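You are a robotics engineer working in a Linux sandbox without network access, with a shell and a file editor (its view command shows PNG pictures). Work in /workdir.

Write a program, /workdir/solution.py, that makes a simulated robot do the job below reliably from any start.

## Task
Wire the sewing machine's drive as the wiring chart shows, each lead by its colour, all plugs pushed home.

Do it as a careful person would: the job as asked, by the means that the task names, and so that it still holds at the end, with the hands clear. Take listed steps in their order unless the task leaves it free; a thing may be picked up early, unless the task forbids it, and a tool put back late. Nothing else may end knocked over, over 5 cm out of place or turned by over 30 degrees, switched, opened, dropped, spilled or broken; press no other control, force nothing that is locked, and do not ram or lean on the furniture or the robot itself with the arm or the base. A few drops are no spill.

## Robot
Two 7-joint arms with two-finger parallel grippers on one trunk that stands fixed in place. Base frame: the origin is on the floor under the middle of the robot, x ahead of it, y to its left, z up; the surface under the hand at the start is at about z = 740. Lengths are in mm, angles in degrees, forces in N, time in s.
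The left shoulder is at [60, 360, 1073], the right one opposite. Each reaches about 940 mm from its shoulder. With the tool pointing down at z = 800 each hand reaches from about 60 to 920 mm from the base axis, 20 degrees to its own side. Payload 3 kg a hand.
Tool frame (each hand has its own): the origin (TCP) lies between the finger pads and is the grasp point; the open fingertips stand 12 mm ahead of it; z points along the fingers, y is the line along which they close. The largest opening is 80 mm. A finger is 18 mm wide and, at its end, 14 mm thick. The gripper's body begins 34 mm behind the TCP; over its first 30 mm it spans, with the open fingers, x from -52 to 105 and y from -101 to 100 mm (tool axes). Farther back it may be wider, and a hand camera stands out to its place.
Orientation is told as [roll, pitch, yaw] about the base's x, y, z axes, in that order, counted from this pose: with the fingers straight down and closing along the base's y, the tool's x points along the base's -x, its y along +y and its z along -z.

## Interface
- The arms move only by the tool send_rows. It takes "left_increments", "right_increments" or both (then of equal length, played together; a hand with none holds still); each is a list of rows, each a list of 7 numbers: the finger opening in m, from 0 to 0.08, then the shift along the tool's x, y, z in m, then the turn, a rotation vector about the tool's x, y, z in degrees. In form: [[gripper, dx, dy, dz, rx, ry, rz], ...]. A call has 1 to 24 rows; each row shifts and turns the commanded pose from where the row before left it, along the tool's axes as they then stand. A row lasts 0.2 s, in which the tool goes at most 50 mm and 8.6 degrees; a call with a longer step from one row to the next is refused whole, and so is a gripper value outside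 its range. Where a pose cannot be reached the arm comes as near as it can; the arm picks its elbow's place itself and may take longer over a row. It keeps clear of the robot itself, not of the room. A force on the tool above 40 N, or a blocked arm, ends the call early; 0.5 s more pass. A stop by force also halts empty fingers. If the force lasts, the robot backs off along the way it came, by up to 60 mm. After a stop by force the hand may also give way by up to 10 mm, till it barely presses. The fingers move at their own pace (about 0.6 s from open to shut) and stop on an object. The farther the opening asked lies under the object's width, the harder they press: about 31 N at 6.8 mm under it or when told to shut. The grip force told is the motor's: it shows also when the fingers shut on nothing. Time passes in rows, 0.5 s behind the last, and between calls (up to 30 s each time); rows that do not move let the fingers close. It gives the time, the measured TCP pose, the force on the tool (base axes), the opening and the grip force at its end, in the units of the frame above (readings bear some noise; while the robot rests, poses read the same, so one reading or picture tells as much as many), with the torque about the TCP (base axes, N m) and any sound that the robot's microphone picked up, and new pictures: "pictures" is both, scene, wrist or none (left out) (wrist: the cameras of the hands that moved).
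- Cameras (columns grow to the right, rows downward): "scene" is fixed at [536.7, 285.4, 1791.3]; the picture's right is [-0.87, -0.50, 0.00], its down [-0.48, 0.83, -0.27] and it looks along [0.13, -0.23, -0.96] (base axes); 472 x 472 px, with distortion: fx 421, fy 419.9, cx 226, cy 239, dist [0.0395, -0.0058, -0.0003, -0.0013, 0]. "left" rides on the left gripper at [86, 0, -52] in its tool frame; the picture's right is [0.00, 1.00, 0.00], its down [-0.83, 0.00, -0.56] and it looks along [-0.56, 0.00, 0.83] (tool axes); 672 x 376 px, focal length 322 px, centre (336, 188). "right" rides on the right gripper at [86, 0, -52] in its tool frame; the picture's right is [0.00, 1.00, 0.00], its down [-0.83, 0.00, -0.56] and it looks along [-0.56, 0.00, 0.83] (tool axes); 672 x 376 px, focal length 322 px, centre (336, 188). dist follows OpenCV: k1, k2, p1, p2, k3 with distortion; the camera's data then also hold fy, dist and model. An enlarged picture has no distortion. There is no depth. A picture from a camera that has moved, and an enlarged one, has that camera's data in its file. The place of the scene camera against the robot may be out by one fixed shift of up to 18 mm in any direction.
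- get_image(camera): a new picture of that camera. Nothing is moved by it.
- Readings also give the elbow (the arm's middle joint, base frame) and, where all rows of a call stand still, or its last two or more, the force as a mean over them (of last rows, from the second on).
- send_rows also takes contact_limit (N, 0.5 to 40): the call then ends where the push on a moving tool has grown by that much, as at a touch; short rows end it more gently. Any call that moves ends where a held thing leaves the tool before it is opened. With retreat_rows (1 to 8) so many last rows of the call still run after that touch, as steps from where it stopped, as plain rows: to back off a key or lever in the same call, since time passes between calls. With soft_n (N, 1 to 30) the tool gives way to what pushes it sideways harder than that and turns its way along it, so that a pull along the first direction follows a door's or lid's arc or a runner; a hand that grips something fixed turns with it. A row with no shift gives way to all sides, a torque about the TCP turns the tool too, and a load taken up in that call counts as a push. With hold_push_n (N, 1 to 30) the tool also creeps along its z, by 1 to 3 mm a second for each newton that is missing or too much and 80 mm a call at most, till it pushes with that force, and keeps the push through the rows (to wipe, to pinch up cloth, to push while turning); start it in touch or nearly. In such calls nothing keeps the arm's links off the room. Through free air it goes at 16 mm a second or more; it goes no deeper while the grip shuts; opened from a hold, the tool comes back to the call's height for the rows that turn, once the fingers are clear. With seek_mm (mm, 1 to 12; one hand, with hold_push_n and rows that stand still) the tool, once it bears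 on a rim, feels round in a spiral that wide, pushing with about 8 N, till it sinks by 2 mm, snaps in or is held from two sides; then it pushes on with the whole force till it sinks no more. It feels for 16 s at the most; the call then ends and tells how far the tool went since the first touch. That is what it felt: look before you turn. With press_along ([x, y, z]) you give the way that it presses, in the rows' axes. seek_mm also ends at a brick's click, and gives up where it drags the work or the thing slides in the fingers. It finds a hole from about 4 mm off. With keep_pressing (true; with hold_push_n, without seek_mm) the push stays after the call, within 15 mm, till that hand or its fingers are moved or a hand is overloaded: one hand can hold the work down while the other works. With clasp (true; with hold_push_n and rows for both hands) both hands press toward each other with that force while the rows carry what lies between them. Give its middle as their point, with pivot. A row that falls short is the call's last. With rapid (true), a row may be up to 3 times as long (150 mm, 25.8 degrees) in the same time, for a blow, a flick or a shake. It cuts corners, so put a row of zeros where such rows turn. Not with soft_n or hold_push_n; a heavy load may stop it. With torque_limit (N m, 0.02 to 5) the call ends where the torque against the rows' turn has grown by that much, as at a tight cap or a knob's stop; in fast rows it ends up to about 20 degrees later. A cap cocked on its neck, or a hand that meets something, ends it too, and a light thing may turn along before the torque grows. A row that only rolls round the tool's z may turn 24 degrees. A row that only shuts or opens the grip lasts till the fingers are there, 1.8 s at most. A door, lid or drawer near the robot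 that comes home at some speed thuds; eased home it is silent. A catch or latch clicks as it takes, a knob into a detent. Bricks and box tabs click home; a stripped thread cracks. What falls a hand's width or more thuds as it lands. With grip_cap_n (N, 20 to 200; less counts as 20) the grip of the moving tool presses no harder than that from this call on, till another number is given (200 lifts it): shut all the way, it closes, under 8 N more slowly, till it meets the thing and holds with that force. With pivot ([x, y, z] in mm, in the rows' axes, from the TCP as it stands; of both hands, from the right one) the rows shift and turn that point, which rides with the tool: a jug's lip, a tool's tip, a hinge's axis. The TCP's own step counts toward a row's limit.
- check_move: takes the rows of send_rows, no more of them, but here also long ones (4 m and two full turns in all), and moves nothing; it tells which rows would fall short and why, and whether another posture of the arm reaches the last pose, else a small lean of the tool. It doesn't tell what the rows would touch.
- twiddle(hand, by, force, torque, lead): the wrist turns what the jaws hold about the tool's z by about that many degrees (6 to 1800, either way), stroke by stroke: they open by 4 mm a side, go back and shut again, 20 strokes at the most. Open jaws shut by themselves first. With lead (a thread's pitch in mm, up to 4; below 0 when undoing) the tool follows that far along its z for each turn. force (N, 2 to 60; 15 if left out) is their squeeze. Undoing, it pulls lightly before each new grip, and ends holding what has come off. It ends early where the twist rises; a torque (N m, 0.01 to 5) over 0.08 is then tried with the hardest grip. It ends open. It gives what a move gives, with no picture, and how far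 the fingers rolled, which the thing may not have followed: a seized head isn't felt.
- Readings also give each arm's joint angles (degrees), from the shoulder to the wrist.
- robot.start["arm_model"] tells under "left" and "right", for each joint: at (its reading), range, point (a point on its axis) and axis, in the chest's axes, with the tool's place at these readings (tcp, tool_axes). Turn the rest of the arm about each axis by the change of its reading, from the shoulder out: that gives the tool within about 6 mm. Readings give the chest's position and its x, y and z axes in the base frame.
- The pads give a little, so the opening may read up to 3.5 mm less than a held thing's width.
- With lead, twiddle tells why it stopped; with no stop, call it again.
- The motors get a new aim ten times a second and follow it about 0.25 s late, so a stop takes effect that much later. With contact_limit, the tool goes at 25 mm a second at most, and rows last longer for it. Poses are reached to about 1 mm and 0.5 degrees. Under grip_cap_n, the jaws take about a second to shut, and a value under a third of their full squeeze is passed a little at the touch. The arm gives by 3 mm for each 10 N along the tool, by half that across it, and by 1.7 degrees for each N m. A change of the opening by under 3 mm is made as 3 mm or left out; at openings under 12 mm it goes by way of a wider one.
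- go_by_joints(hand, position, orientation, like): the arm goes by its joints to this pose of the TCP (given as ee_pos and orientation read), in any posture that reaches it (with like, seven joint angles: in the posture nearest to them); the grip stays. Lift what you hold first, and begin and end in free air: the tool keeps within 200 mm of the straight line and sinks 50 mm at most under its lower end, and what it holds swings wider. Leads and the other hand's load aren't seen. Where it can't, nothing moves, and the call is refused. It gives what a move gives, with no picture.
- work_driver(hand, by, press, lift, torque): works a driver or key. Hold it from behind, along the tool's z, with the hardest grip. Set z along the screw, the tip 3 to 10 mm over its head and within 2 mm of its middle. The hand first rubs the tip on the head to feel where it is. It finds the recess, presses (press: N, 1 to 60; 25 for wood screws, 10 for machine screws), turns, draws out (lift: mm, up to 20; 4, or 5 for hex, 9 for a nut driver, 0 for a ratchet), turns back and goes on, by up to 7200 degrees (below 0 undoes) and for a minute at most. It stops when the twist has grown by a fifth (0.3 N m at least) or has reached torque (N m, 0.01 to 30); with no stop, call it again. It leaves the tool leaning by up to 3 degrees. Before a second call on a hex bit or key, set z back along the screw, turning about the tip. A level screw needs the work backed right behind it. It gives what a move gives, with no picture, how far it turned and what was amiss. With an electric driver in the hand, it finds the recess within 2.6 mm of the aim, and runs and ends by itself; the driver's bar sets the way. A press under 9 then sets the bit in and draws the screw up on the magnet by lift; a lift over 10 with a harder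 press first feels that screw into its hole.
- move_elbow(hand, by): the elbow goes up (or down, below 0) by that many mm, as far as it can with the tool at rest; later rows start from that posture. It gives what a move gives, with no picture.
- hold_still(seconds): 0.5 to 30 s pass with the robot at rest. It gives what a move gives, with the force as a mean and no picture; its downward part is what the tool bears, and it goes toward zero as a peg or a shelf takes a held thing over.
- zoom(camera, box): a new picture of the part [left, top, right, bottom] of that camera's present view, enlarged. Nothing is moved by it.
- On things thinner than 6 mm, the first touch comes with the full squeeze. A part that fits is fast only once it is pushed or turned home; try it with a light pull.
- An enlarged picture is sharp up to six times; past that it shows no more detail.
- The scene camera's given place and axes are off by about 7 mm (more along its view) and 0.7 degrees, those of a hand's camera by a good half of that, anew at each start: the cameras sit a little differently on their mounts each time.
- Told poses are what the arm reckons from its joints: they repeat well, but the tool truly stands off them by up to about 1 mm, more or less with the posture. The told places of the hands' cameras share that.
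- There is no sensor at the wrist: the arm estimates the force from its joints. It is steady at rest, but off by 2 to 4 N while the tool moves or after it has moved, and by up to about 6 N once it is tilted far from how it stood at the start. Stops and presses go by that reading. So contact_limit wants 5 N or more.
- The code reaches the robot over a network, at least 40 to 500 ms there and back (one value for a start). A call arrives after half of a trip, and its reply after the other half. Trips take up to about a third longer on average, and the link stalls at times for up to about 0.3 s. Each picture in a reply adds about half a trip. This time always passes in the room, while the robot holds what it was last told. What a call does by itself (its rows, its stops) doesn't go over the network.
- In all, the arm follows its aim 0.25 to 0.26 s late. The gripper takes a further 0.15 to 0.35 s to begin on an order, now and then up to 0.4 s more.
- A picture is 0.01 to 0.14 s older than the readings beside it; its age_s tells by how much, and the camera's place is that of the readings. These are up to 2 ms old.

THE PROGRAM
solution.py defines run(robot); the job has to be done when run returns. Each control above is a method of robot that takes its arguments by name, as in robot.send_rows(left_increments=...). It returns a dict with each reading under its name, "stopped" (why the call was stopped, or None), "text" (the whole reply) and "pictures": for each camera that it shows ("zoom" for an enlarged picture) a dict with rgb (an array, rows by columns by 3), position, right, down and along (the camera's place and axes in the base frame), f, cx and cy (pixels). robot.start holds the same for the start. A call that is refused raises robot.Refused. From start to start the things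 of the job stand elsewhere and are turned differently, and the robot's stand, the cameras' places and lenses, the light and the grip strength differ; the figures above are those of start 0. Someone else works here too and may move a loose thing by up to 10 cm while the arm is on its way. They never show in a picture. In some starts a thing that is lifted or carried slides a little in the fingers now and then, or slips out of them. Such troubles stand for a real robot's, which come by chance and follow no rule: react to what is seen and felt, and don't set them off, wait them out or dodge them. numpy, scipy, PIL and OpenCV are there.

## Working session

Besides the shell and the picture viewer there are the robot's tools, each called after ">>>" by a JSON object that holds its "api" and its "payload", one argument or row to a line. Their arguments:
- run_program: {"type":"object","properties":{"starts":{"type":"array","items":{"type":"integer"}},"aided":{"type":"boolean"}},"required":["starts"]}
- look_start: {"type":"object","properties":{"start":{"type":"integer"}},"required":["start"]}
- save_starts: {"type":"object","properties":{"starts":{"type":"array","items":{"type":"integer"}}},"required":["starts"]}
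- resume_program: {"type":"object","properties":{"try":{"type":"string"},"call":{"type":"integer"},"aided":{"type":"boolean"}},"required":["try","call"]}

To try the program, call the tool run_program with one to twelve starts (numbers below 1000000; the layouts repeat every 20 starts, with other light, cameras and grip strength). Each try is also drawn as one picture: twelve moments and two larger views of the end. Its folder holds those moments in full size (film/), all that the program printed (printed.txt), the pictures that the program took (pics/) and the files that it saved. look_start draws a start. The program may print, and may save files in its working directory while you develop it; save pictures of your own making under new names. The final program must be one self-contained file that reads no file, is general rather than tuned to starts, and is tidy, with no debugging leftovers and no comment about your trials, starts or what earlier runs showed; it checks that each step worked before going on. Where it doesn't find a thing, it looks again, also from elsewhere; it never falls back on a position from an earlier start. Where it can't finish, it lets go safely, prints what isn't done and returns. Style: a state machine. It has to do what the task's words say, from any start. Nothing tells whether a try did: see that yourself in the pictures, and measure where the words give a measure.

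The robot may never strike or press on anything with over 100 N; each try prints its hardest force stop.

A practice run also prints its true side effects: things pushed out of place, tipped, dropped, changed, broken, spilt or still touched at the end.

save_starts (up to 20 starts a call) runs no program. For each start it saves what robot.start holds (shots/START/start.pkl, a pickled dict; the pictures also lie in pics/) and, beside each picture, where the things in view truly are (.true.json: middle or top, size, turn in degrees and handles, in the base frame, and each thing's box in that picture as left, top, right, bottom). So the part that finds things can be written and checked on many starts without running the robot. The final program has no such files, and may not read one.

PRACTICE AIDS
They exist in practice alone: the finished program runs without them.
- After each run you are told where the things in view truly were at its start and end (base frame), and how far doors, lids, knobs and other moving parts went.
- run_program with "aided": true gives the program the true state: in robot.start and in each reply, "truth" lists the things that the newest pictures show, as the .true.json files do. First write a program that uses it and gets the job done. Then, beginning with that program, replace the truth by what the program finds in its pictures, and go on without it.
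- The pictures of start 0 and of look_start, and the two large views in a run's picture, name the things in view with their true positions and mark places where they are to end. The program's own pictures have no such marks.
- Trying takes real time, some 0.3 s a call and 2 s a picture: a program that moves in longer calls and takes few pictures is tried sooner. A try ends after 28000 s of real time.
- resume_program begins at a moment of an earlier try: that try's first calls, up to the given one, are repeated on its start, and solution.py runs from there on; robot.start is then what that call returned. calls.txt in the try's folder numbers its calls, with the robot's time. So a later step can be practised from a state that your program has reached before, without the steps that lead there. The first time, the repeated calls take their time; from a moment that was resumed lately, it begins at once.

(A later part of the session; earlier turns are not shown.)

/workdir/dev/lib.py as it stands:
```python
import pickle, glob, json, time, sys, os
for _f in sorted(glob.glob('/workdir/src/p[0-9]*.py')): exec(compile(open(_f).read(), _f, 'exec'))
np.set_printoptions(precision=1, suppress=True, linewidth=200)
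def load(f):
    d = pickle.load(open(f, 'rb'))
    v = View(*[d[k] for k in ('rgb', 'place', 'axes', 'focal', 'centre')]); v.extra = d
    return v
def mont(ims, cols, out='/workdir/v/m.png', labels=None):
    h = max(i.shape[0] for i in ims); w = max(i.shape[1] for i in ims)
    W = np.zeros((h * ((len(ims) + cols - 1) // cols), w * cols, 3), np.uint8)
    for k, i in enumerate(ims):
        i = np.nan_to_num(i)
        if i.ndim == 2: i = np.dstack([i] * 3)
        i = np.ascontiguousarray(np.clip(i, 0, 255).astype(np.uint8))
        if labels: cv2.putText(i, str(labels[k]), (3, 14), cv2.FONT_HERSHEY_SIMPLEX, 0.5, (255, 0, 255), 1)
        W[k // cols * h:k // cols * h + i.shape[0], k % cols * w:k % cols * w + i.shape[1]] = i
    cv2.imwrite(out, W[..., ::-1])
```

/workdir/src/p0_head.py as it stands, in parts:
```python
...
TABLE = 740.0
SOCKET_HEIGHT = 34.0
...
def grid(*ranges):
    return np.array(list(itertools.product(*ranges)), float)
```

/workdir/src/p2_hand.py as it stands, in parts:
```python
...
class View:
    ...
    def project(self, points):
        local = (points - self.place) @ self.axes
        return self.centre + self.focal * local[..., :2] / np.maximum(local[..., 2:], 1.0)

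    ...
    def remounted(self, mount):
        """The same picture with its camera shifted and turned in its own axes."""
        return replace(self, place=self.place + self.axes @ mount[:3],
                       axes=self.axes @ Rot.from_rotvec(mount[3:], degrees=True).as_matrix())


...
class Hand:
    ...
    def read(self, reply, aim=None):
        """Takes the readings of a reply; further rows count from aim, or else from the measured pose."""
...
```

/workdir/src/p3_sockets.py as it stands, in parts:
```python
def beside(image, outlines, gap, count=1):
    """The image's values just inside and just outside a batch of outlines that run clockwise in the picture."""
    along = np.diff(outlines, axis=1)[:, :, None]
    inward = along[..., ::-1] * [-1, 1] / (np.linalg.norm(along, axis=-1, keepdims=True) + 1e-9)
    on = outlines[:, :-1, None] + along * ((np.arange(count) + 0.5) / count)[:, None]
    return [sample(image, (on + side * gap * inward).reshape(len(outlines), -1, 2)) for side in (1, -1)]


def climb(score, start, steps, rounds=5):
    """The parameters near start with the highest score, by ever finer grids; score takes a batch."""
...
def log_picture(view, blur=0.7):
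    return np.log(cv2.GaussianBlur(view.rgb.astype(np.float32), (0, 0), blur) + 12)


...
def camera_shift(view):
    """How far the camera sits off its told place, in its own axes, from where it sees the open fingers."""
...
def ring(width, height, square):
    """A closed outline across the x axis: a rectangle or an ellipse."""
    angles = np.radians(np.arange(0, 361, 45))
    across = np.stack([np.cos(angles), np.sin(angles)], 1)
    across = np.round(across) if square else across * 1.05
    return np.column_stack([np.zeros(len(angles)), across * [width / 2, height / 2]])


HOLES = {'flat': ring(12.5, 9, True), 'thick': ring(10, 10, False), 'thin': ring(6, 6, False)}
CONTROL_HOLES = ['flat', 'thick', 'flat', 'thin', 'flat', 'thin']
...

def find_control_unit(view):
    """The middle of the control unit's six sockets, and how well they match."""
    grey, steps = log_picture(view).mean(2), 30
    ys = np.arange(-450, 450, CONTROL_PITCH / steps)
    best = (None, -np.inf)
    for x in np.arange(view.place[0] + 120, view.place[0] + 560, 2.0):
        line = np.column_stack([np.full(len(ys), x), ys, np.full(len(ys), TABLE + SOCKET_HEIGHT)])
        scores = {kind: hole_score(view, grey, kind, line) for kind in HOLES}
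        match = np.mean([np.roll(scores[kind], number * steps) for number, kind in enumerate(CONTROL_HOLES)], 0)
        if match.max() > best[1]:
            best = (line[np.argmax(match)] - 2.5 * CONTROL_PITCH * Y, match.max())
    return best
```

>>> {"api": "run_program", "payload": {
  "starts": [0,1,2,3,4,5,6,7,8,9]
}}

```text
start 0: the program ran to its end; ended at 60 s after 37 calls; force stops 0; side effects: none; picture: runs/011_start0/film.png
truly, at the start (base frame, mm): red lead middle [710.0, 291.0, 743.0]; red plug middle [697.0, 145.0, 749.0], turned -23.0 degrees; red plug middle [664.0, 159.0, 749.0], turned -23.0 degrees; yellow lead middle [574.0, 377.0, 744.0]; yellow plug middle [609.0, 234.0, 747.0], turned 8.0 degrees; yellow plug middle [573.0, 235.0, 747.0], turned 5.0 degrees; green lead middle [541.0, 336.0, 743.0]; green plug middle [532.0, 192.0, 747.0], turned -9.0 degrees; green plug middle [497.0, 199.0, 747.0], turned -9.0 degrees; blue lead middle [617.0, -113.0, 744.0]; blue plug middle [700.0, 0.0, 747.0], turned -24.0 degrees; blue plug middle [668.0, 28.0, 747.0], turned -28.0 degrees; black lead middle [601.0, -60.0, 744.0]; black plug middle [609.0, 80.0, 746.0], turned 6.0 degrees; black plug middle [573.0, 81.0, 746.0], turned 1.0 degrees; white lead middle [481.0, -168.0, 743.0]
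truly, at the end (base frame, mm): red lead middle [710.0, 291.0, 743.0]; red plug middle [697.0, 145.0, 749.0], turned -23.0 degrees; red plug middle [664.0, 159.0, 749.0], turned -23.0 degrees; yellow lead middle [574.0, 377.0, 744.0]; yellow plug middle [609.0, 234.0, 747.0], turned 8.0 degrees; yellow plug middle [573.0, 235.0, 747.0], turned 5.0 degrees; green lead middle [541.0, 336.0, 743.0]; green plug middle [532.0, 192.0, 747.0], turned -9.0 degrees; green plug middle [497.0, 199.0, 747.0], turned -9.0 degrees; blue lead middle [617.0, -113.0, 744.0]; blue plug middle [700.0, 0.0, 747.0], turned -24.0 degrees; blue plug middle [668.0, 28.0, 747.0], turned -28.0 degrees; black lead middle [601.0, -60.0, 744.0]; black plug middle [609.0, 80.0, 746.0], turned 6.0 degrees; black plug middle [573.0, 81.0, 746.0], turned 1.0 degrees; white lead middle [481.0, -168.0, 743.0]

start 1: the program ran to its end; ended at 70 s after 36 calls; force stops 0; side effects: none; picture: runs/011_start1/film.png
truly, at the start (base frame, mm): red lead middle [582.0, 222.0, 748.0]; red plug middle [653.0, 98.0, 749.0], turned 21.0 degrees; red plug middle [619.0, 85.0, 749.0], turned 21.0 degrees; yellow lead middle [586.0, 392.0, 743.0]; yellow plug middle [546.0, 254.0, 747.0], turned -23.0 degrees; yellow plug middle [513.0, 268.0, 747.0], turned -23.0 degrees; green lead middle [480.0, 262.0, 743.0]; green plug middle [548.0, 134.0, 747.0], turned 14.0 degrees; green plug middle [513.0, 125.0, 747.0], turned 14.0 degrees; blue lead middle [651.0, -171.0, 743.0]; blue plug middle [642.0, -27.0, 747.0], turned 11.0 degrees; blue plug middle [607.0, -34.0, 747.0], turned 11.0 degrees; black lead middle [549.0, -153.0, 743.0]; black plug middle [564.0, -12.0, 746.0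], turned 1.0 degrees; black plug middle [528.0, -12.0, 746.0], turned 1.0 degrees; white lead middle [450.0, -227.0, 743.0]
truly, at the end (base frame, mm): red lead middle [582.0, 222.0, 748.0]; red plug middle [653.0, 98.0, 749.0], turned 21.0 degrees; red plug middle [619.0, 85.0, 749.0], turned 21.0 degrees; yellow lead middle [586.0, 392.0, 743.0]; yellow plug middle [546.0, 254.0, 747.0], turned -23.0 degrees; yellow plug middle [513.0, 268.0, 747.0], turned -23.0 degrees; green lead middle [480.0, 262.0, 743.0]; green plug middle [548.0, 134.0, 747.0], turned 14.0 degrees; green plug middle [513.0, 125.0, 747.0], turned 14.0 degrees; blue lead middle [651.0, -171.0, 743.0]; blue plug middle [642.0, -27.0, 747.0], turned 11.0 degrees; blue plug middle [607.0, -34.0, 747.0], turned 11.0 degrees; black lead middle [549.0, -153.0, 743.0]; black plug middle [564.0, -12.0, 746.0], turned 1.0 degrees; black plug middle [528.0, -12.0, 746.0], turned 1.0 degrees; white lead middle [450.0, -227.0, 743.0]

start 2: the program ran to its end; ended at 61 s after 35 calls; force stops 0; side effects: none; picture: runs/011_start2/film.png
truly, at the start (base frame, mm): red lead middle [691.0, 337.0, 743.0]; red plug middle [681.0, 193.0, 749.0], turned -11.0 degrees; red plug middle [645.0, 200.0, 749.0], turned -11.0 degrees; yellow lead middle [527.0, 310.0, 743.0]; yellow plug middle [573.0, 182.0, 747.0], turned 2.0 degrees; yellow plug middle [544.0, 162.0, 747.0], turned 20.0 degrees; green lead middle [501.0, 427.0, 745.0]; green plug middle [515.0, 290.0, 747.0], turned -2.0 degrees; green plug middle [487.0, 278.0, 747.0], turned 1.0 degrees; blue lead middle [631.0, -158.0, 743.0]; blue plug middle [666.0, -18.0, 747.0], turned -7.0 degrees; blue plug middle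 [631.0, -14.0, 747.0], turned -7.0 degrees; black lead middle [573.0, -32.0, 743.0]; black plug middle [662.0, 79.0, 746.0], turned -28.0 degrees; black plug middle [631.0, 97.0, 746.0], turned -34.0 degrees; white lead middle [526.0, -119.0, 744.0]
truly, at the end (base frame, mm): red lead middle [691.0, 337.0, 743.0]; red plug middle [681.0, 193.0, 749.0], turned -11.0 degrees; red plug middle [645.0, 200.0, 749.0], turned -11.0 degrees; yellow lead middle [527.0, 310.0, 743.0]; yellow plug middle [573.0, 182.0, 747.0], turned 2.0 degrees; yellow plug middle [544.0, 162.0, 747.0], turned 20.0 degrees; green lead middle [501.0, 427.0, 745.0]; green plug middle [515.0, 290.0, 747.0], turned -2.0 degrees; green plug middle [487.0, 278.0, 747.0], turned 1.0 degrees; blue lead middle [631.0, -158.0, 743.0]; blue plug middle [666.0, -18.0, 747.0], turned -7.0 degrees; blue plug middle [631.0, -14.0, 747.0], turned -7.0 degrees; black lead middle [573.0, -32.0, 743.0]; black plug middle [662.0, 79.0, 746.0], turned -28.0 degrees; black plug middle [631.0, 97.0, 746.0], turned -34.0 degrees; white lead middle [526.0, -119.0, 744.0]
the right hand has no free way to [630. 235. 875.]

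start 3: the program ran to its end; ended at 58 s after 37 calls; force stops 0; side effects: none; picture: runs/011_start3/film.png
truly, at the start (base frame, mm): red lead middle [573.0, 408.0, 743.0]; red plug middle [606.0, 267.0, 749.0], turned 6.0 degrees; red plug middle [570.0, 264.0, 749.0], turned 6.0 degrees; yellow lead middle [505.0, 235.0, 743.0]; yellow plug middle [565.0, 104.0, 747.0], turned 17.0 degrees; yellow plug middle [531.0, 93.0, 747.0], turned 17.0 degrees; green lead middle [415.0, 423.0, 743.0]; green plug middle [437.0, 280.0, 747.0], turned 1.0 degrees; green plug middle [401.0, 279.0, 747.0], turned 1.0 degrees; blue lead middle [585.0, -205.0, 743.0]; blue plug middle [578.0, -59.0, 747.0], turned 19.0 degrees; blue plug middle [544.0, -70.0, 747.0], turned 19.0 degrees; black lead middle [451.0, -147.0, 744.0]; black plug middle [498.0, -8.0, 746.0], turned -14.0 degrees; black plug middle [465.0, -10.0, 746.0], turned -12.0 degrees; white lead middle [423.0, -38.0, 743.0]
truly, at the end (base frame, mm): red lead middle [573.0, 408.0, 743.0]; red plug middle [606.0, 267.0, 749.0], turned 6.0 degrees; red plug middle [570.0, 264.0, 749.0], turned 6.0 degrees; yellow lead middle [505.0, 235.0, 743.0]; yellow plug middle [565.0, 104.0, 747.0], turned 17.0 degrees; yellow plug middle [531.0, 93.0, 747.0], turned 17.0 degrees; green lead middle [415.0, 423.0, 743.0]; green plug middle [437.0, 280.0, 747.0], turned 1.0 degrees; green plug middle [401.0, 279.0, 747.0], turned 1.0 degrees; blue lead middle [585.0, -205.0, 743.0]; blue plug middle [578.0, -59.0, 747.0], turned 19.0 degrees; blue plug middle [544.0, -70.0, 747.0], turned 19.0 degrees; black lead middle [451.0, -147.0, 744.0]; black plug middle [498.0, -8.0, 746.0], turned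 -14.0 degrees; black plug middle [465.0, -10.0, 746.0], turned -12.0 degrees; white lead middle [423.0, -38.0, 743.0]

start 4: the program ran to its end; ended at 57 s after 35 calls; force stops 0; side effects: none; picture: runs/011_start4/film.png
truly, at the start (base frame, mm): red lead middle [614.0, 191.0, 743.0]; red plug middle [606.0, 45.0, 749.0], turned -22.0 degrees; red plug middle [572.0, 58.0, 749.0], turned -21.0 degrees; yellow lead middle [521.0, 187.0, 743.0]; yellow plug middle [468.0, 53.0, 747.0], turned -29.0 degrees; yellow plug middle [436.0, 70.0, 747.0], turned -29.0 degrees; green lead middle [421.0, 296.0, 743.0]; green plug middle [442.0, 154.0, 747.0], turned 1.0 degrees; green plug middle [406.0, 153.0, 747.0], turned 1.0 degrees; blue lead middle [514.0, -188.0, 744.0]; blue plug middle [581.0, -60.0, 747.0], turned -20.0 degrees; blue plug middle [548.0, -48.0, 747.0], turned -20.0 degrees; black lead middle [482.0, -206.0, 745.0]; black plug middle [491.0, -63.0, 746.0], turned -3.0 degrees; black plug middle [464.0, -68.0, 746.0], turned -3.0 degrees; white lead middle [425.0, -244.0, 743.0]
truly, at the end (base frame, mm): red lead middle [614.0, 191.0, 743.0]; red plug middle [606.0, 45.0, 749.0], turned -22.0 degrees; red plug middle [572.0, 58.0, 749.0], turned -21.0 degrees; yellow lead middle [521.0, 187.0, 743.0]; yellow plug middle [468.0, 53.0, 747.0], turned -29.0 degrees; yellow plug middle [436.0, 70.0, 747.0], turned -29.0 degrees; green lead middle [421.0, 296.0, 743.0]; green plug middle [442.0, 154.0, 747.0], turned 1.0 degrees; green plug middle [406.0, 153.0, 747.0], turned 1.0 degrees; blue lead middle [514.0, -188.0, 744.0]; blue plug middle [581.0, -60.0, 747.0], turned -20.0 degrees; blue plug middle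 [548.0, -48.0, 747.0], turned -20.0 degrees; black lead middle [482.0, -206.0, 745.0]; black plug middle [491.0, -63.0, 746.0], turned -3.0 degrees; black plug middle [464.0, -68.0, 746.0], turned -3.0 degrees; white lead middle [425.0, -244.0, 743.0]

start 5: the program ran to its end; ended at 57 s after 35 calls; force stops 0; side effects: none; picture: runs/011_start5/film.png
truly, at the start (base frame, mm): red lead middle [556.0, 190.0, 748.0]; red plug middle [524.0, 68.0, 749.0], turned 3.0 degrees; red plug middle [488.0, 67.0, 749.0], turned 3.0 degrees; yellow lead middle [559.0, 268.0, 743.0]; yellow plug middle [599.0, 129.0, 747.0], turned 9.0 degrees; yellow plug middle [563.0, 124.0, 747.0], turned 9.0 degrees; green lead middle [482.0, 279.0, 743.0]; green plug middle [514.0, 138.0, 747.0], turned 5.0 degrees; green plug middle [478.0, 135.0, 747.0], turned 5.0 degrees; blue lead middle [563.0, -194.0, 743.0]; blue plug middle [582.0, -51.0, 747.0], turned 0.0 degrees; blue plug middle [546.0, -51.0, 747.0], turned 0.0 degrees; black lead middle [463.0, -173.0, 743.0]; black plug middle [502.0, -36.0, 746.0], turned -9.0 degrees; black plug middle [466.0, -31.0, 746.0], turned -9.0 degrees; white lead middle [344.0, -228.0, 728.0]
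truly, at the end (base frame, mm): red lead middle [556.0, 190.0, 748.0]; red plug middle [524.0, 68.0, 749.0], turned 3.0 degrees; red plug middle [488.0, 67.0, 749.0], turned 3.0 degrees; yellow lead middle [559.0, 268.0, 743.0]; yellow plug middle [599.0, 129.0, 747.0], turned 9.0 degrees; yellow plug middle [563.0, 124.0, 747.0], turned 9.0 degrees; green lead middle [482.0, 279.0, 743.0]; green plug middle [514.0, 138.0, 747.0], turned 5.0 degrees; green plug middle [478.0, 135.0, 747.0], turned 5.0 degrees; blue lead middle [563.0, -194.0, 743.0]; blue plug middle [582.0, -51.0, 747.0], turned 0.0 degrees; blue plug middle [546.0, -51.0, 747.0], turned 0.0 degrees; black lead middle [463.0, -173.0, 743.0]; black plug middle [502.0, -36.0, 746.0], turned -9.0 degrees; black plug middle [466.0, -31.0, 746.0], turned -9.0 degrees; white lead middle [344.0, -228.0, 728.0]

start 6: the program ran to its end; ended at 51 s after 36 calls; force stops 0; side effects: none; picture: runs/011_start6/film.png
truly, at the start (base frame, mm): red lead middle [640.0, 150.0, 743.0]; red plug middle [604.0, 9.0, 749.0], turned -30.0 degrees; red plug middle [573.0, 27.0, 749.0], turned -30.0 degrees; yellow lead middle [525.0, 142.0, 743.0]; yellow plug middle [498.0, 5.0, 747.0], turned -11.0 degrees; yellow plug middle [462.0, 11.0, 747.0], turned -11.0 degrees; green lead middle [381.0, 206.0, 724.0]; green plug middle [476.0, 103.0, 747.0], turned 37.0 degrees; green plug middle [447.0, 82.0, 747.0], turned 36.0 degrees; blue lead middle [641.0, -236.0, 744.0]; blue plug middle [665.0, -95.0, 747.0], turned -4.0 degrees; blue plug middle [633.0, -93.0, 747.0], turned 8.0 degrees; black lead middle [591.0, -202.0, 744.0]; black plug middle [572.0, -61.0, 746.0], turned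 14.0 degrees; black plug middle [537.0, -69.0, 746.0], turned 16.0 degrees; white lead middle [472.0, -253.0, 743.0]
truly, at the end (base frame, mm): red lead middle [640.0, 150.0, 743.0]; red plug middle [604.0, 9.0, 749.0], turned -30.0 degrees; red plug middle [573.0, 27.0, 749.0], turned -30.0 degrees; yellow lead middle [525.0, 142.0, 743.0]; yellow plug middle [498.0, 5.0, 747.0], turned -11.0 degrees; yellow plug middle [462.0, 11.0, 747.0], turned -11.0 degrees; green lead middle [381.0, 206.0, 724.0]; green plug middle [476.0, 103.0, 747.0], turned 37.0 degrees; green plug middle [447.0, 82.0, 747.0], turned 36.0 degrees; blue lead middle [641.0, -236.0, 744.0]; blue plug middle [665.0, -95.0, 747.0], turned -4.0 degrees; blue plug middle [633.0, -93.0, 747.0], turned 8.0 degrees; black lead middle [591.0, -202.0, 744.0]; black plug middle [572.0, -61.0, 746.0], turned 14.0 degrees; black plug middle [537.0, -69.0, 746.0], turned 16.0 degrees; white lead middle [472.0, -253.0, 743.0]

start 7: the program ran to its end; ended at 54 s after 37 calls; force stops 0; side effects: none; picture: runs/011_start7/film.png
truly, at the start (base frame, mm): red lead middle [568.0, 299.0, 743.0]; red plug middle [643.0, 176.0, 749.0], turned 24.0 degrees; red plug middle [610.0, 162.0, 749.0], turned 24.0 degrees; yellow lead middle [479.0, 117.0, 743.0]; yellow plug middle [531.0, -15.0, 747.0], turned 15.0 degrees; yellow plug middle [496.0, -24.0, 747.0], turned 15.0 degrees; green lead middle [441.0, 192.0, 743.0]; green plug middle [478.0, 52.0, 747.0], turned 8.0 degrees; green plug middle [442.0, 48.0, 747.0], turned 8.0 degrees; blue lead middle [589.0, -180.0, 743.0]; blue plug middle [627.0, -40.0, 747.0], turned -8.0 degrees; blue plug middle [592.0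, -35.0, 747.0], turned -8.0 degrees; black lead middle [494.0, -291.0, 744.0]; black plug middle [551.0, -160.0, 746.0], turned -18.0 degrees; black plug middle [515.0, -150.0, 746.0], turned -15.0 degrees; white lead middle [446.0, -239.0, 744.0]
truly, at the end (base frame, mm): red lead middle [568.0, 299.0, 743.0]; red plug middle [643.0, 176.0, 749.0], turned 24.0 degrees; red plug middle [610.0, 162.0, 749.0], turned 24.0 degrees; yellow lead middle [479.0, 117.0, 743.0]; yellow plug middle [531.0, -15.0, 747.0], turned 15.0 degrees; yellow plug middle [496.0, -24.0, 747.0], turned 15.0 degrees; green lead middle [441.0, 192.0, 743.0]; green plug middle [478.0, 52.0, 747.0], turned 8.0 degrees; green plug middle [442.0, 48.0, 747.0], turned 8.0 degrees; blue lead middle [589.0, -180.0, 743.0]; blue plug middle [627.0, -40.0, 747.0], turned -8.0 degrees; blue plug middle [592.0, -35.0, 747.0], turned -8.0 degrees; black lead middle [494.0, -291.0, 744.0]; black plug middle [551.0, -160.0, 746.0], turned -18.0 degrees; black plug middle [515.0, -150.0, 746.0], turned -15.0 degrees; white lead middle [446.0, -239.0, 744.0]

start 8: the program ran to its end; ended at 53 s after 37 calls; force stops 0; side effects: none; picture: runs/011_start8/film.png
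truly, at the start (base frame, mm): red lead middle [584.0, 324.0, 743.0]; red plug middle [641.0, 192.0, 749.0], turned 16.0 degrees; red plug middle [606.0, 182.0, 749.0], turned 16.0 degrees; yellow lead middle [502.0, 116.0, 743.0]; yellow plug middle [512.0, -24.0, 747.0], turned 5.0 degrees; yellow plug middle [476.0, -27.0, 747.0], turned 5.0 degrees; green lead middle [426.0, 252.0, 743.0]; green plug middle [467.0, 114.0, 747.0], turned 9.0 degrees; green plug middle [432.0, 108.0, 747.0], turned 9.0 degrees; blue lead middle [662.0, -178.0, 743.0]; blue plug middle [639.0, -33.0, 747.0], turned 34.0 degrees; blue plug middle [610.0, -53.0, 747.0], turned 34.0 degrees; black lead middle [585.0, -295.0, 743.0]; black plug middle [539.0, -160.0, 746.0], turned 26.0 degrees; black plug middle [507.0, -176.0, 746.0], turned 26.0 degrees; white lead middle [463.0, -247.0, 743.0]
truly, at the end (base frame, mm): red lead middle [584.0, 324.0, 743.0]; red plug middle [641.0, 192.0, 749.0], turned 16.0 degrees; red plug middle [606.0, 182.0, 749.0], turned 16.0 degrees; yellow lead middle [502.0, 116.0, 743.0]; yellow plug middle [512.0, -24.0, 747.0], turned 5.0 degrees; yellow plug middle [476.0, -27.0, 747.0], turned 5.0 degrees; green lead middle [426.0, 252.0, 743.0]; green plug middle [467.0, 114.0, 747.0], turned 9.0 degrees; green plug middle [432.0, 108.0, 747.0], turned 9.0 degrees; blue lead middle [662.0, -178.0, 743.0]; blue plug middle [639.0, -33.0, 747.0], turned 34.0 degrees; blue plug middle [610.0, -53.0, 747.0], turned 34.0 degrees; black lead middle [585.0, -295.0, 743.0]; black plug middle [539.0, -160.0, 746.0], turned 26.0 degrees; black plug middle [507.0, -176.0, 746.0], turned 26.0 degrees; white lead middle [463.0, -247.0, 743.0]

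start 9: the program ran to its end; ended at 54 s after 36 calls; force stops 0; side effects: none; picture: runs/011_start9/film.png
truly, at the start (base frame, mm): red lead middle [647.0, 232.0, 743.0]; red plug middle [633.0, 88.0, 749.0], turned -13.0 degrees; red plug middle [597.0, 97.0, 749.0], turned -13.0 degrees; yellow lead middle [544.0, 229.0, 743.0]; yellow plug middle [553.0, 85.0, 747.0], turned -4.0 degrees; yellow plug middle [517.0, 88.0, 747.0], turned -4.0 degrees; green lead middle [430.0, 185.0, 743.0]; green plug middle [472.0, 47.0, 747.0], turned 9.0 degrees; green plug middle [436.0, 41.0, 747.0], turned 9.0 degrees; blue lead middle [561.0, -273.0, 743.0]; blue plug middle [653.0, -162.0, 747.0], turned -32.0 degrees; blue plug middle [622.0, -143.0, 747.0], turned -32.0 degrees; black lead middle [636.0, -193.0, 747.0]; black plug middle [601.0, -60.0, 746.0], turned 19.0 degrees; black plug middle [568.0, -71.0, 746.0], turned 19.0 degrees; white lead middle [401.0, -186.0, 736.0]
truly, at the end (base frame, mm): red lead middle [647.0, 232.0, 743.0]; red plug middle [633.0, 88.0, 749.0], turned -13.0 degrees; red plug middle [597.0, 97.0, 749.0], turned -13.0 degrees; yellow lead middle [544.0, 229.0, 743.0]; yellow plug middle [553.0, 85.0, 747.0], turned -4.0 degrees; yellow plug middle [517.0, 88.0, 747.0], turned -4.0 degrees; green lead middle [430.0, 185.0, 743.0]; green plug middle [472.0, 47.0, 747.0], turned 9.0 degrees; green plug middle [436.0, 41.0, 747.0], turned 9.0 degrees; blue lead middle [561.0, -273.0, 743.0]; blue plug middle [653.0, -162.0, 747.0], turned -32.0 degrees; blue plug middle [622.0, -143.0, 747.0], turned -32.0 degrees; black lead middle [636.0, -193.0, 747.0]; black plug middle [601.0, -60.0, 746.0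], turned 19.0 degrees; black plug middle [568.0, -71.0, 746.0], turned 19.0 degrees; white lead middle [401.0, -186.0, 736.0]
```

```bash
cd /workdir; python -c "
exec(open('dev/lib.py').read())
ims=[];lab=[]
for k in (0,1,3,4,6,8):
  for n in ('l_close2','r_close1'):
    v=load(f'runs/011_start{k}/{n}.pkl'); ims.append(cv2.resize(v.rgb[150:300],None,fx=1.4,fy=1.4,interpolation=cv2.INTER_CUBIC)); lab.append(f'{k} {n}')
mont(ims,2,labels=lab)
mont([load(f'runs/011_start{k}/{n}_over.pkl').rgb for k in (1,4,5,6) for n in 'rl'],2,'v/m2.png')"
```

```text
(no output)
```

View /workdir/v/m.png

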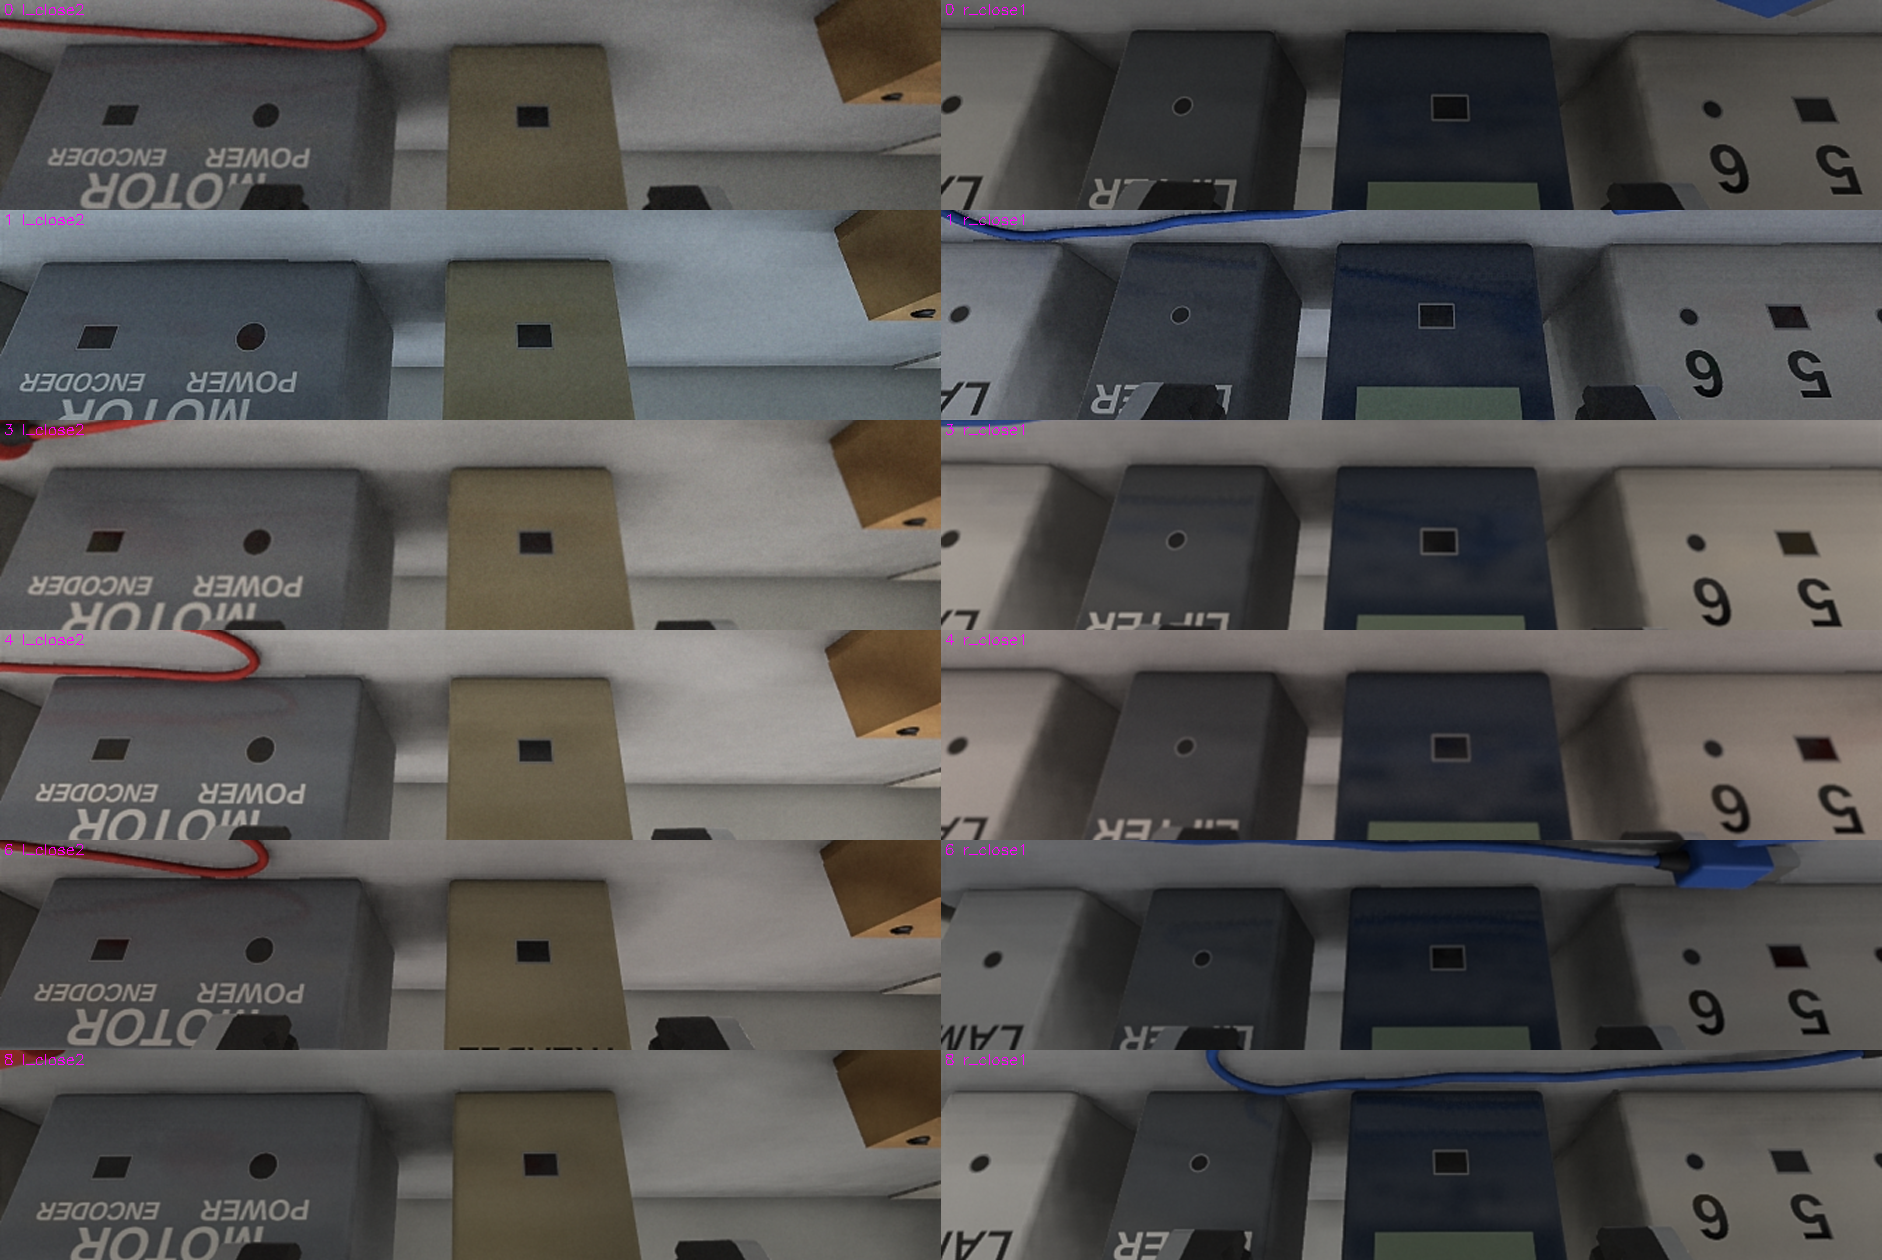

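View /workdir/v/m2.png

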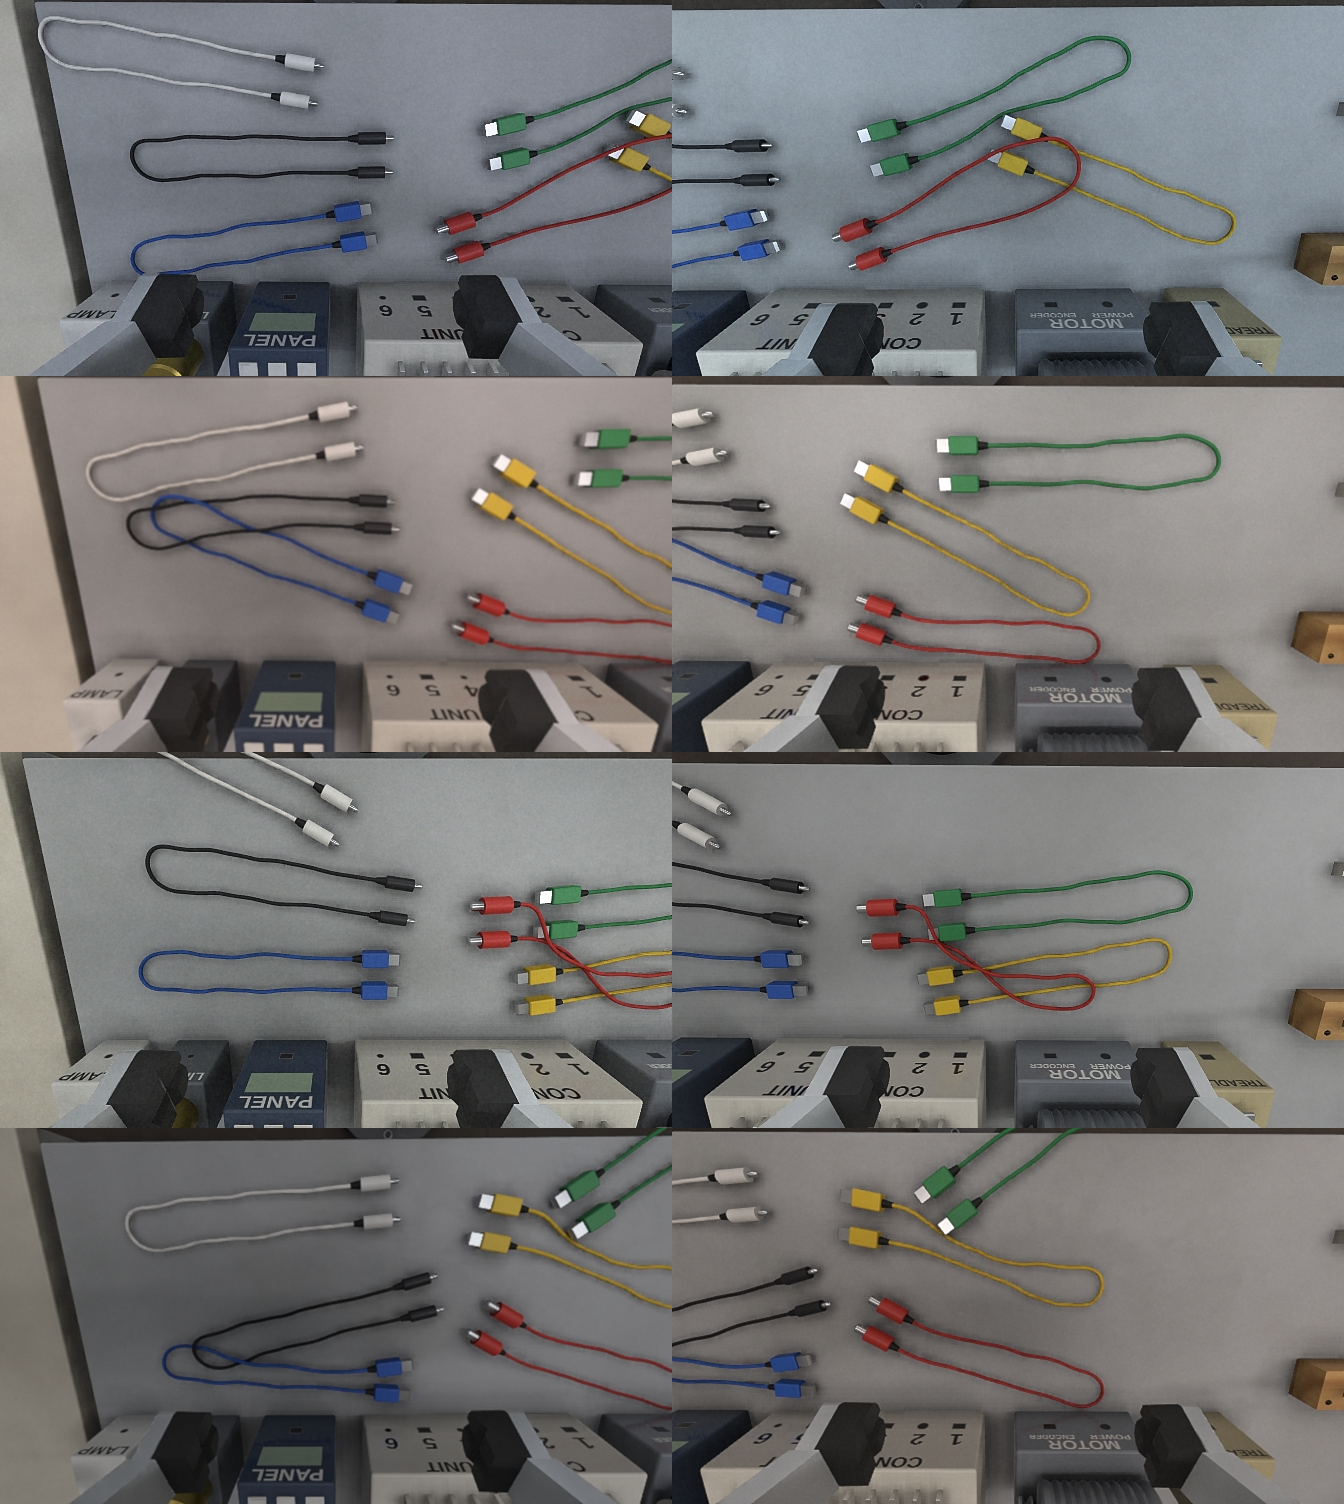

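```bash
cd /workdir; python - <<'E'
s=open('src/p3_sockets.py').read()
a=s.index("HOLES = {"); b=s.index("def find_control_unit")
s=s[:a]+'''HOLES = {'flat': ring(13, 9.5, True), 'thick': ring(10.6, 10.6, False), 'thin': ring(6.6, 6.6, False)}
CONTROL_HOLES = ['flat', 'thick', 'flat', 'thin', 'flat', 'thin']
CONTROL_PITCH = 38.5


def hole_score(view, grey, kind, centres):
    """How much darker it is inside a socket's outline than on its rim or outside, all the way round."""
    outlines = view.project(centres[:, None] + HOLES[kind])
    inner, outer = beside(grey, outlines, 1.6, 2)
    rim = beside(grey, outlines, 0.0, 2)[0]
    contrast = np.clip(np.nan_to_num(np.maximum(rim, outer) - inner), -0.5, 1.2)
    return contrast.mean(1) - contrast.std(1)


'''+s[b:]+'''def sight_holes(view, face):
    """The sockets that a picture shows on the plane of the units' faces: (y, kind, pixel) for each."""
    grey, kinds = log_picture(view).mean(2), list(HOLES)
    reach = 1.05 * np.linalg.norm([face - view.place[0], view.place[2] - TABLE - SOCKET_HEIGHT])
    centres = grid([face], view.place[1] + np.arange(-reach, reach, 0.7), TABLE + SOCKET_HEIGHT + np.arange(-6, 6.1, 0.75))
    scores = np.array([hole_score(view, grey, kind, centres) for kind in kinds])
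    found = []
    while scores.max() > 0.15:
        index, place = np.unravel_index(np.argmax(scores), scores.shape)
        kind, near = kinds[index], centres[place]
        off, sc = climb(lambda batch: hole_score(view, grey, kind, near + batch @ [Y, Z]), [0, 0], [0.3, 0.3], 3)
        found.append((near[1] + off[0], kind, view.project(near + off @ [Y, Z]), sc))
        scores[:, np.abs(centres[:, 1] - near[1]) < 20] = 0
    return found


'''
open('src/p3_sockets.py','w').write(s)
E
cat > dev/t_sock.py <<'E'
exec(open('dev/lib.py').read())
for k in range(10):
  for n in 'lr':
    v=load(f'runs/011_start{k}/{n}_wide.pkl'); m=np.r_[camera_shift(v)[0],0,0,0]
    c,s=find_control_unit(v.remounted(m))
    out=[]
    for nm in ('close0','close1','close2'):
        w=load(f'runs/011_start{k}/{n}_{nm}.pkl').remounted(m)
        out.append(' '.join('%d%s%.0f'%(y-c[1],{'flat':'F','thick':'O','thin':'o'}[kd],sc*100) for y,kd,px,sc in sorted(sight_holes(w,c[0]),key=lambda a:a[0])))
    print(k,n,c,'%.2f'%s,' | '.join(out))
E
python dev/t_sock.py
```

```text
0 l [740.6 100.6 774. ] 0.74 -94o88 -56F83 -18o91 20F83 58O97 96F78 193F43 | 24O28 60O85 99F80 194F51 254O66 363F55 | 197F44 256O65 364F64
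0 r [744.2  98.  774. ] 0.87 -195F47 -95o101 -56F103 -17o93 21F104 60O82 99F84 | -383o60 -296o57 -194F65 -96o91 -57F81 | -383o107 -296o59 -195F46
1 l [691.9 101.8 774. ] 0.91 -95o96 -57F91 -19o94 18F110 57O98 96F97 193F59 | 59O108 97F99 194F73 253O77 363F72 | 196F58 255O76 363F79
1 r [692.7 100.6 774. ] 0.89 -196F45 -97o117 -57F101 -18o102 20F93 58O86 97F97 | -384o84 -297o53 -196F60 -97o93 -58F93 | -384o118 -297o65 -196F63
2 l [751.4 150.6 774. ] 0.66 -106o101 -65F91 -24o119 17F96 58O99 99F94 201F64 | 49O86 91F120 194F71 257O70 372F73 | 186F78 250O70 366F78
2 r [744.3 148.  774. ] 0.71 -197F42 -96o98 -57F93 -18o95 21F86 60O81 99F79 | -386o83 -297o52 -196F58 -95o83 -56F78 | -384o107 -296o55 -194F42
3 l [640.9  99.3 774. ] 0.67 -96o91 -57F79 -18o85 20F77 59O84 97F75 194F36 | 59O98 98F80 195F53 255O62 364F57 | 196F49 255O73 365F60
3 r [645.4 100.6 774. ] 0.59 -200F41 -98o96 -59F88 -19o90 19F85 59O86 98F92 | -387o41 -300o50 -197F55 -97o91 -57F81 | -386o98 -298o51 -196F39
4 l [641.3  49.2 774. ] 0.83 -96o99 -57F95 -18o97 19F93 58O88 97F83 193F48 | 59O103 98F82 195F61 254O68 363F66 | 196F50 255O69 365F65
4 r [645.5  51.8 774. ] 0.47 -199F27 -99o99 -60F77 -20o90 18F73 58O79 98F76 | -387o76 -300o42 -198F38 -97o79 -57F80 | -387o93 -299o45 -196F32
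5 l [640.8  49.2 774. ] 1.00 -95o116 -57F119 -18o116 19F103 58O116 96F117 192F56 | 24O20 61O102 99F114 195F75 254O81 362F72 | 196F76 256O94 364F80
5 r [642.1  47.9 774. ] 0.98 -193F53 -95o120 -56F108 -17o106 20F114 59O110 97F102 | -294o66 -194F59 -96o102 -57F101 | -382o112 -296o62 -196F56
6 l [688.9   0.5 774. ] 0.82 -94o91 -56F84 -17o98 20F92 58O94 96F91 191F48 | 60O94 99F83 195F58 254O73 361F61 | 197F52 256O69 364F71
6 r [687.4   0.5 774. ] 0.74 -192F28 -96o94 -58F80 -20o87 17F79 55O83 94F73 | -378o82 -295o45 -197F44 -100o82 -62F85 | -383o102 -299o50 -200F34
7 l [689.    0.5 774. ] 0.72 -94o90 -55F79 -17o98 20F78 58O85 97F77 192F42 | 61O91 100F78 195F63 254O68 362F53 | 197F46 256O73 364F61
7 r [690.5   0.5 774. ] 0.77 -195F40 -97o105 -58F94 -19o101 18F82 57O86 96F94 | -382o90 -296o54 -196F48 -97o105 -59F81 | -383o106 -297o54 -197F40
8 l [688.7   1.7 774. ] 0.88 -93o96 -55F87 -17o111 19F89 57O91 95F79 191F43 | 62O97 100F84 194F66 252O71 360F57 | 198F46 256O75 363F67
8 r [692.6  -2.1 774. ] 0.85 -194F45 -94o113 -56F98 -17o95 21F85 60O89 98F92 | -384o98 -297o60 -196F54 -97o99 -58F81 | -383o115 -296o58 -196F38
9 l [693.9   1.7 774. ] 0.55 -98o86 -59F83 -20o102 18F79 58O83 97F85 195F45 | 20O27 58O82 97F72 194F53 255O72 366F51 | 194F49 254O64 365F65
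9 r [692.1  -0.8 774. ] 0.79 -196F52 -96o110 -57F104 -18o104 20F94 59O91 98F84 | -384o90 -296o55 -195F54 -96o91 -57F82 | -383o112 -297o63 -196F45
```

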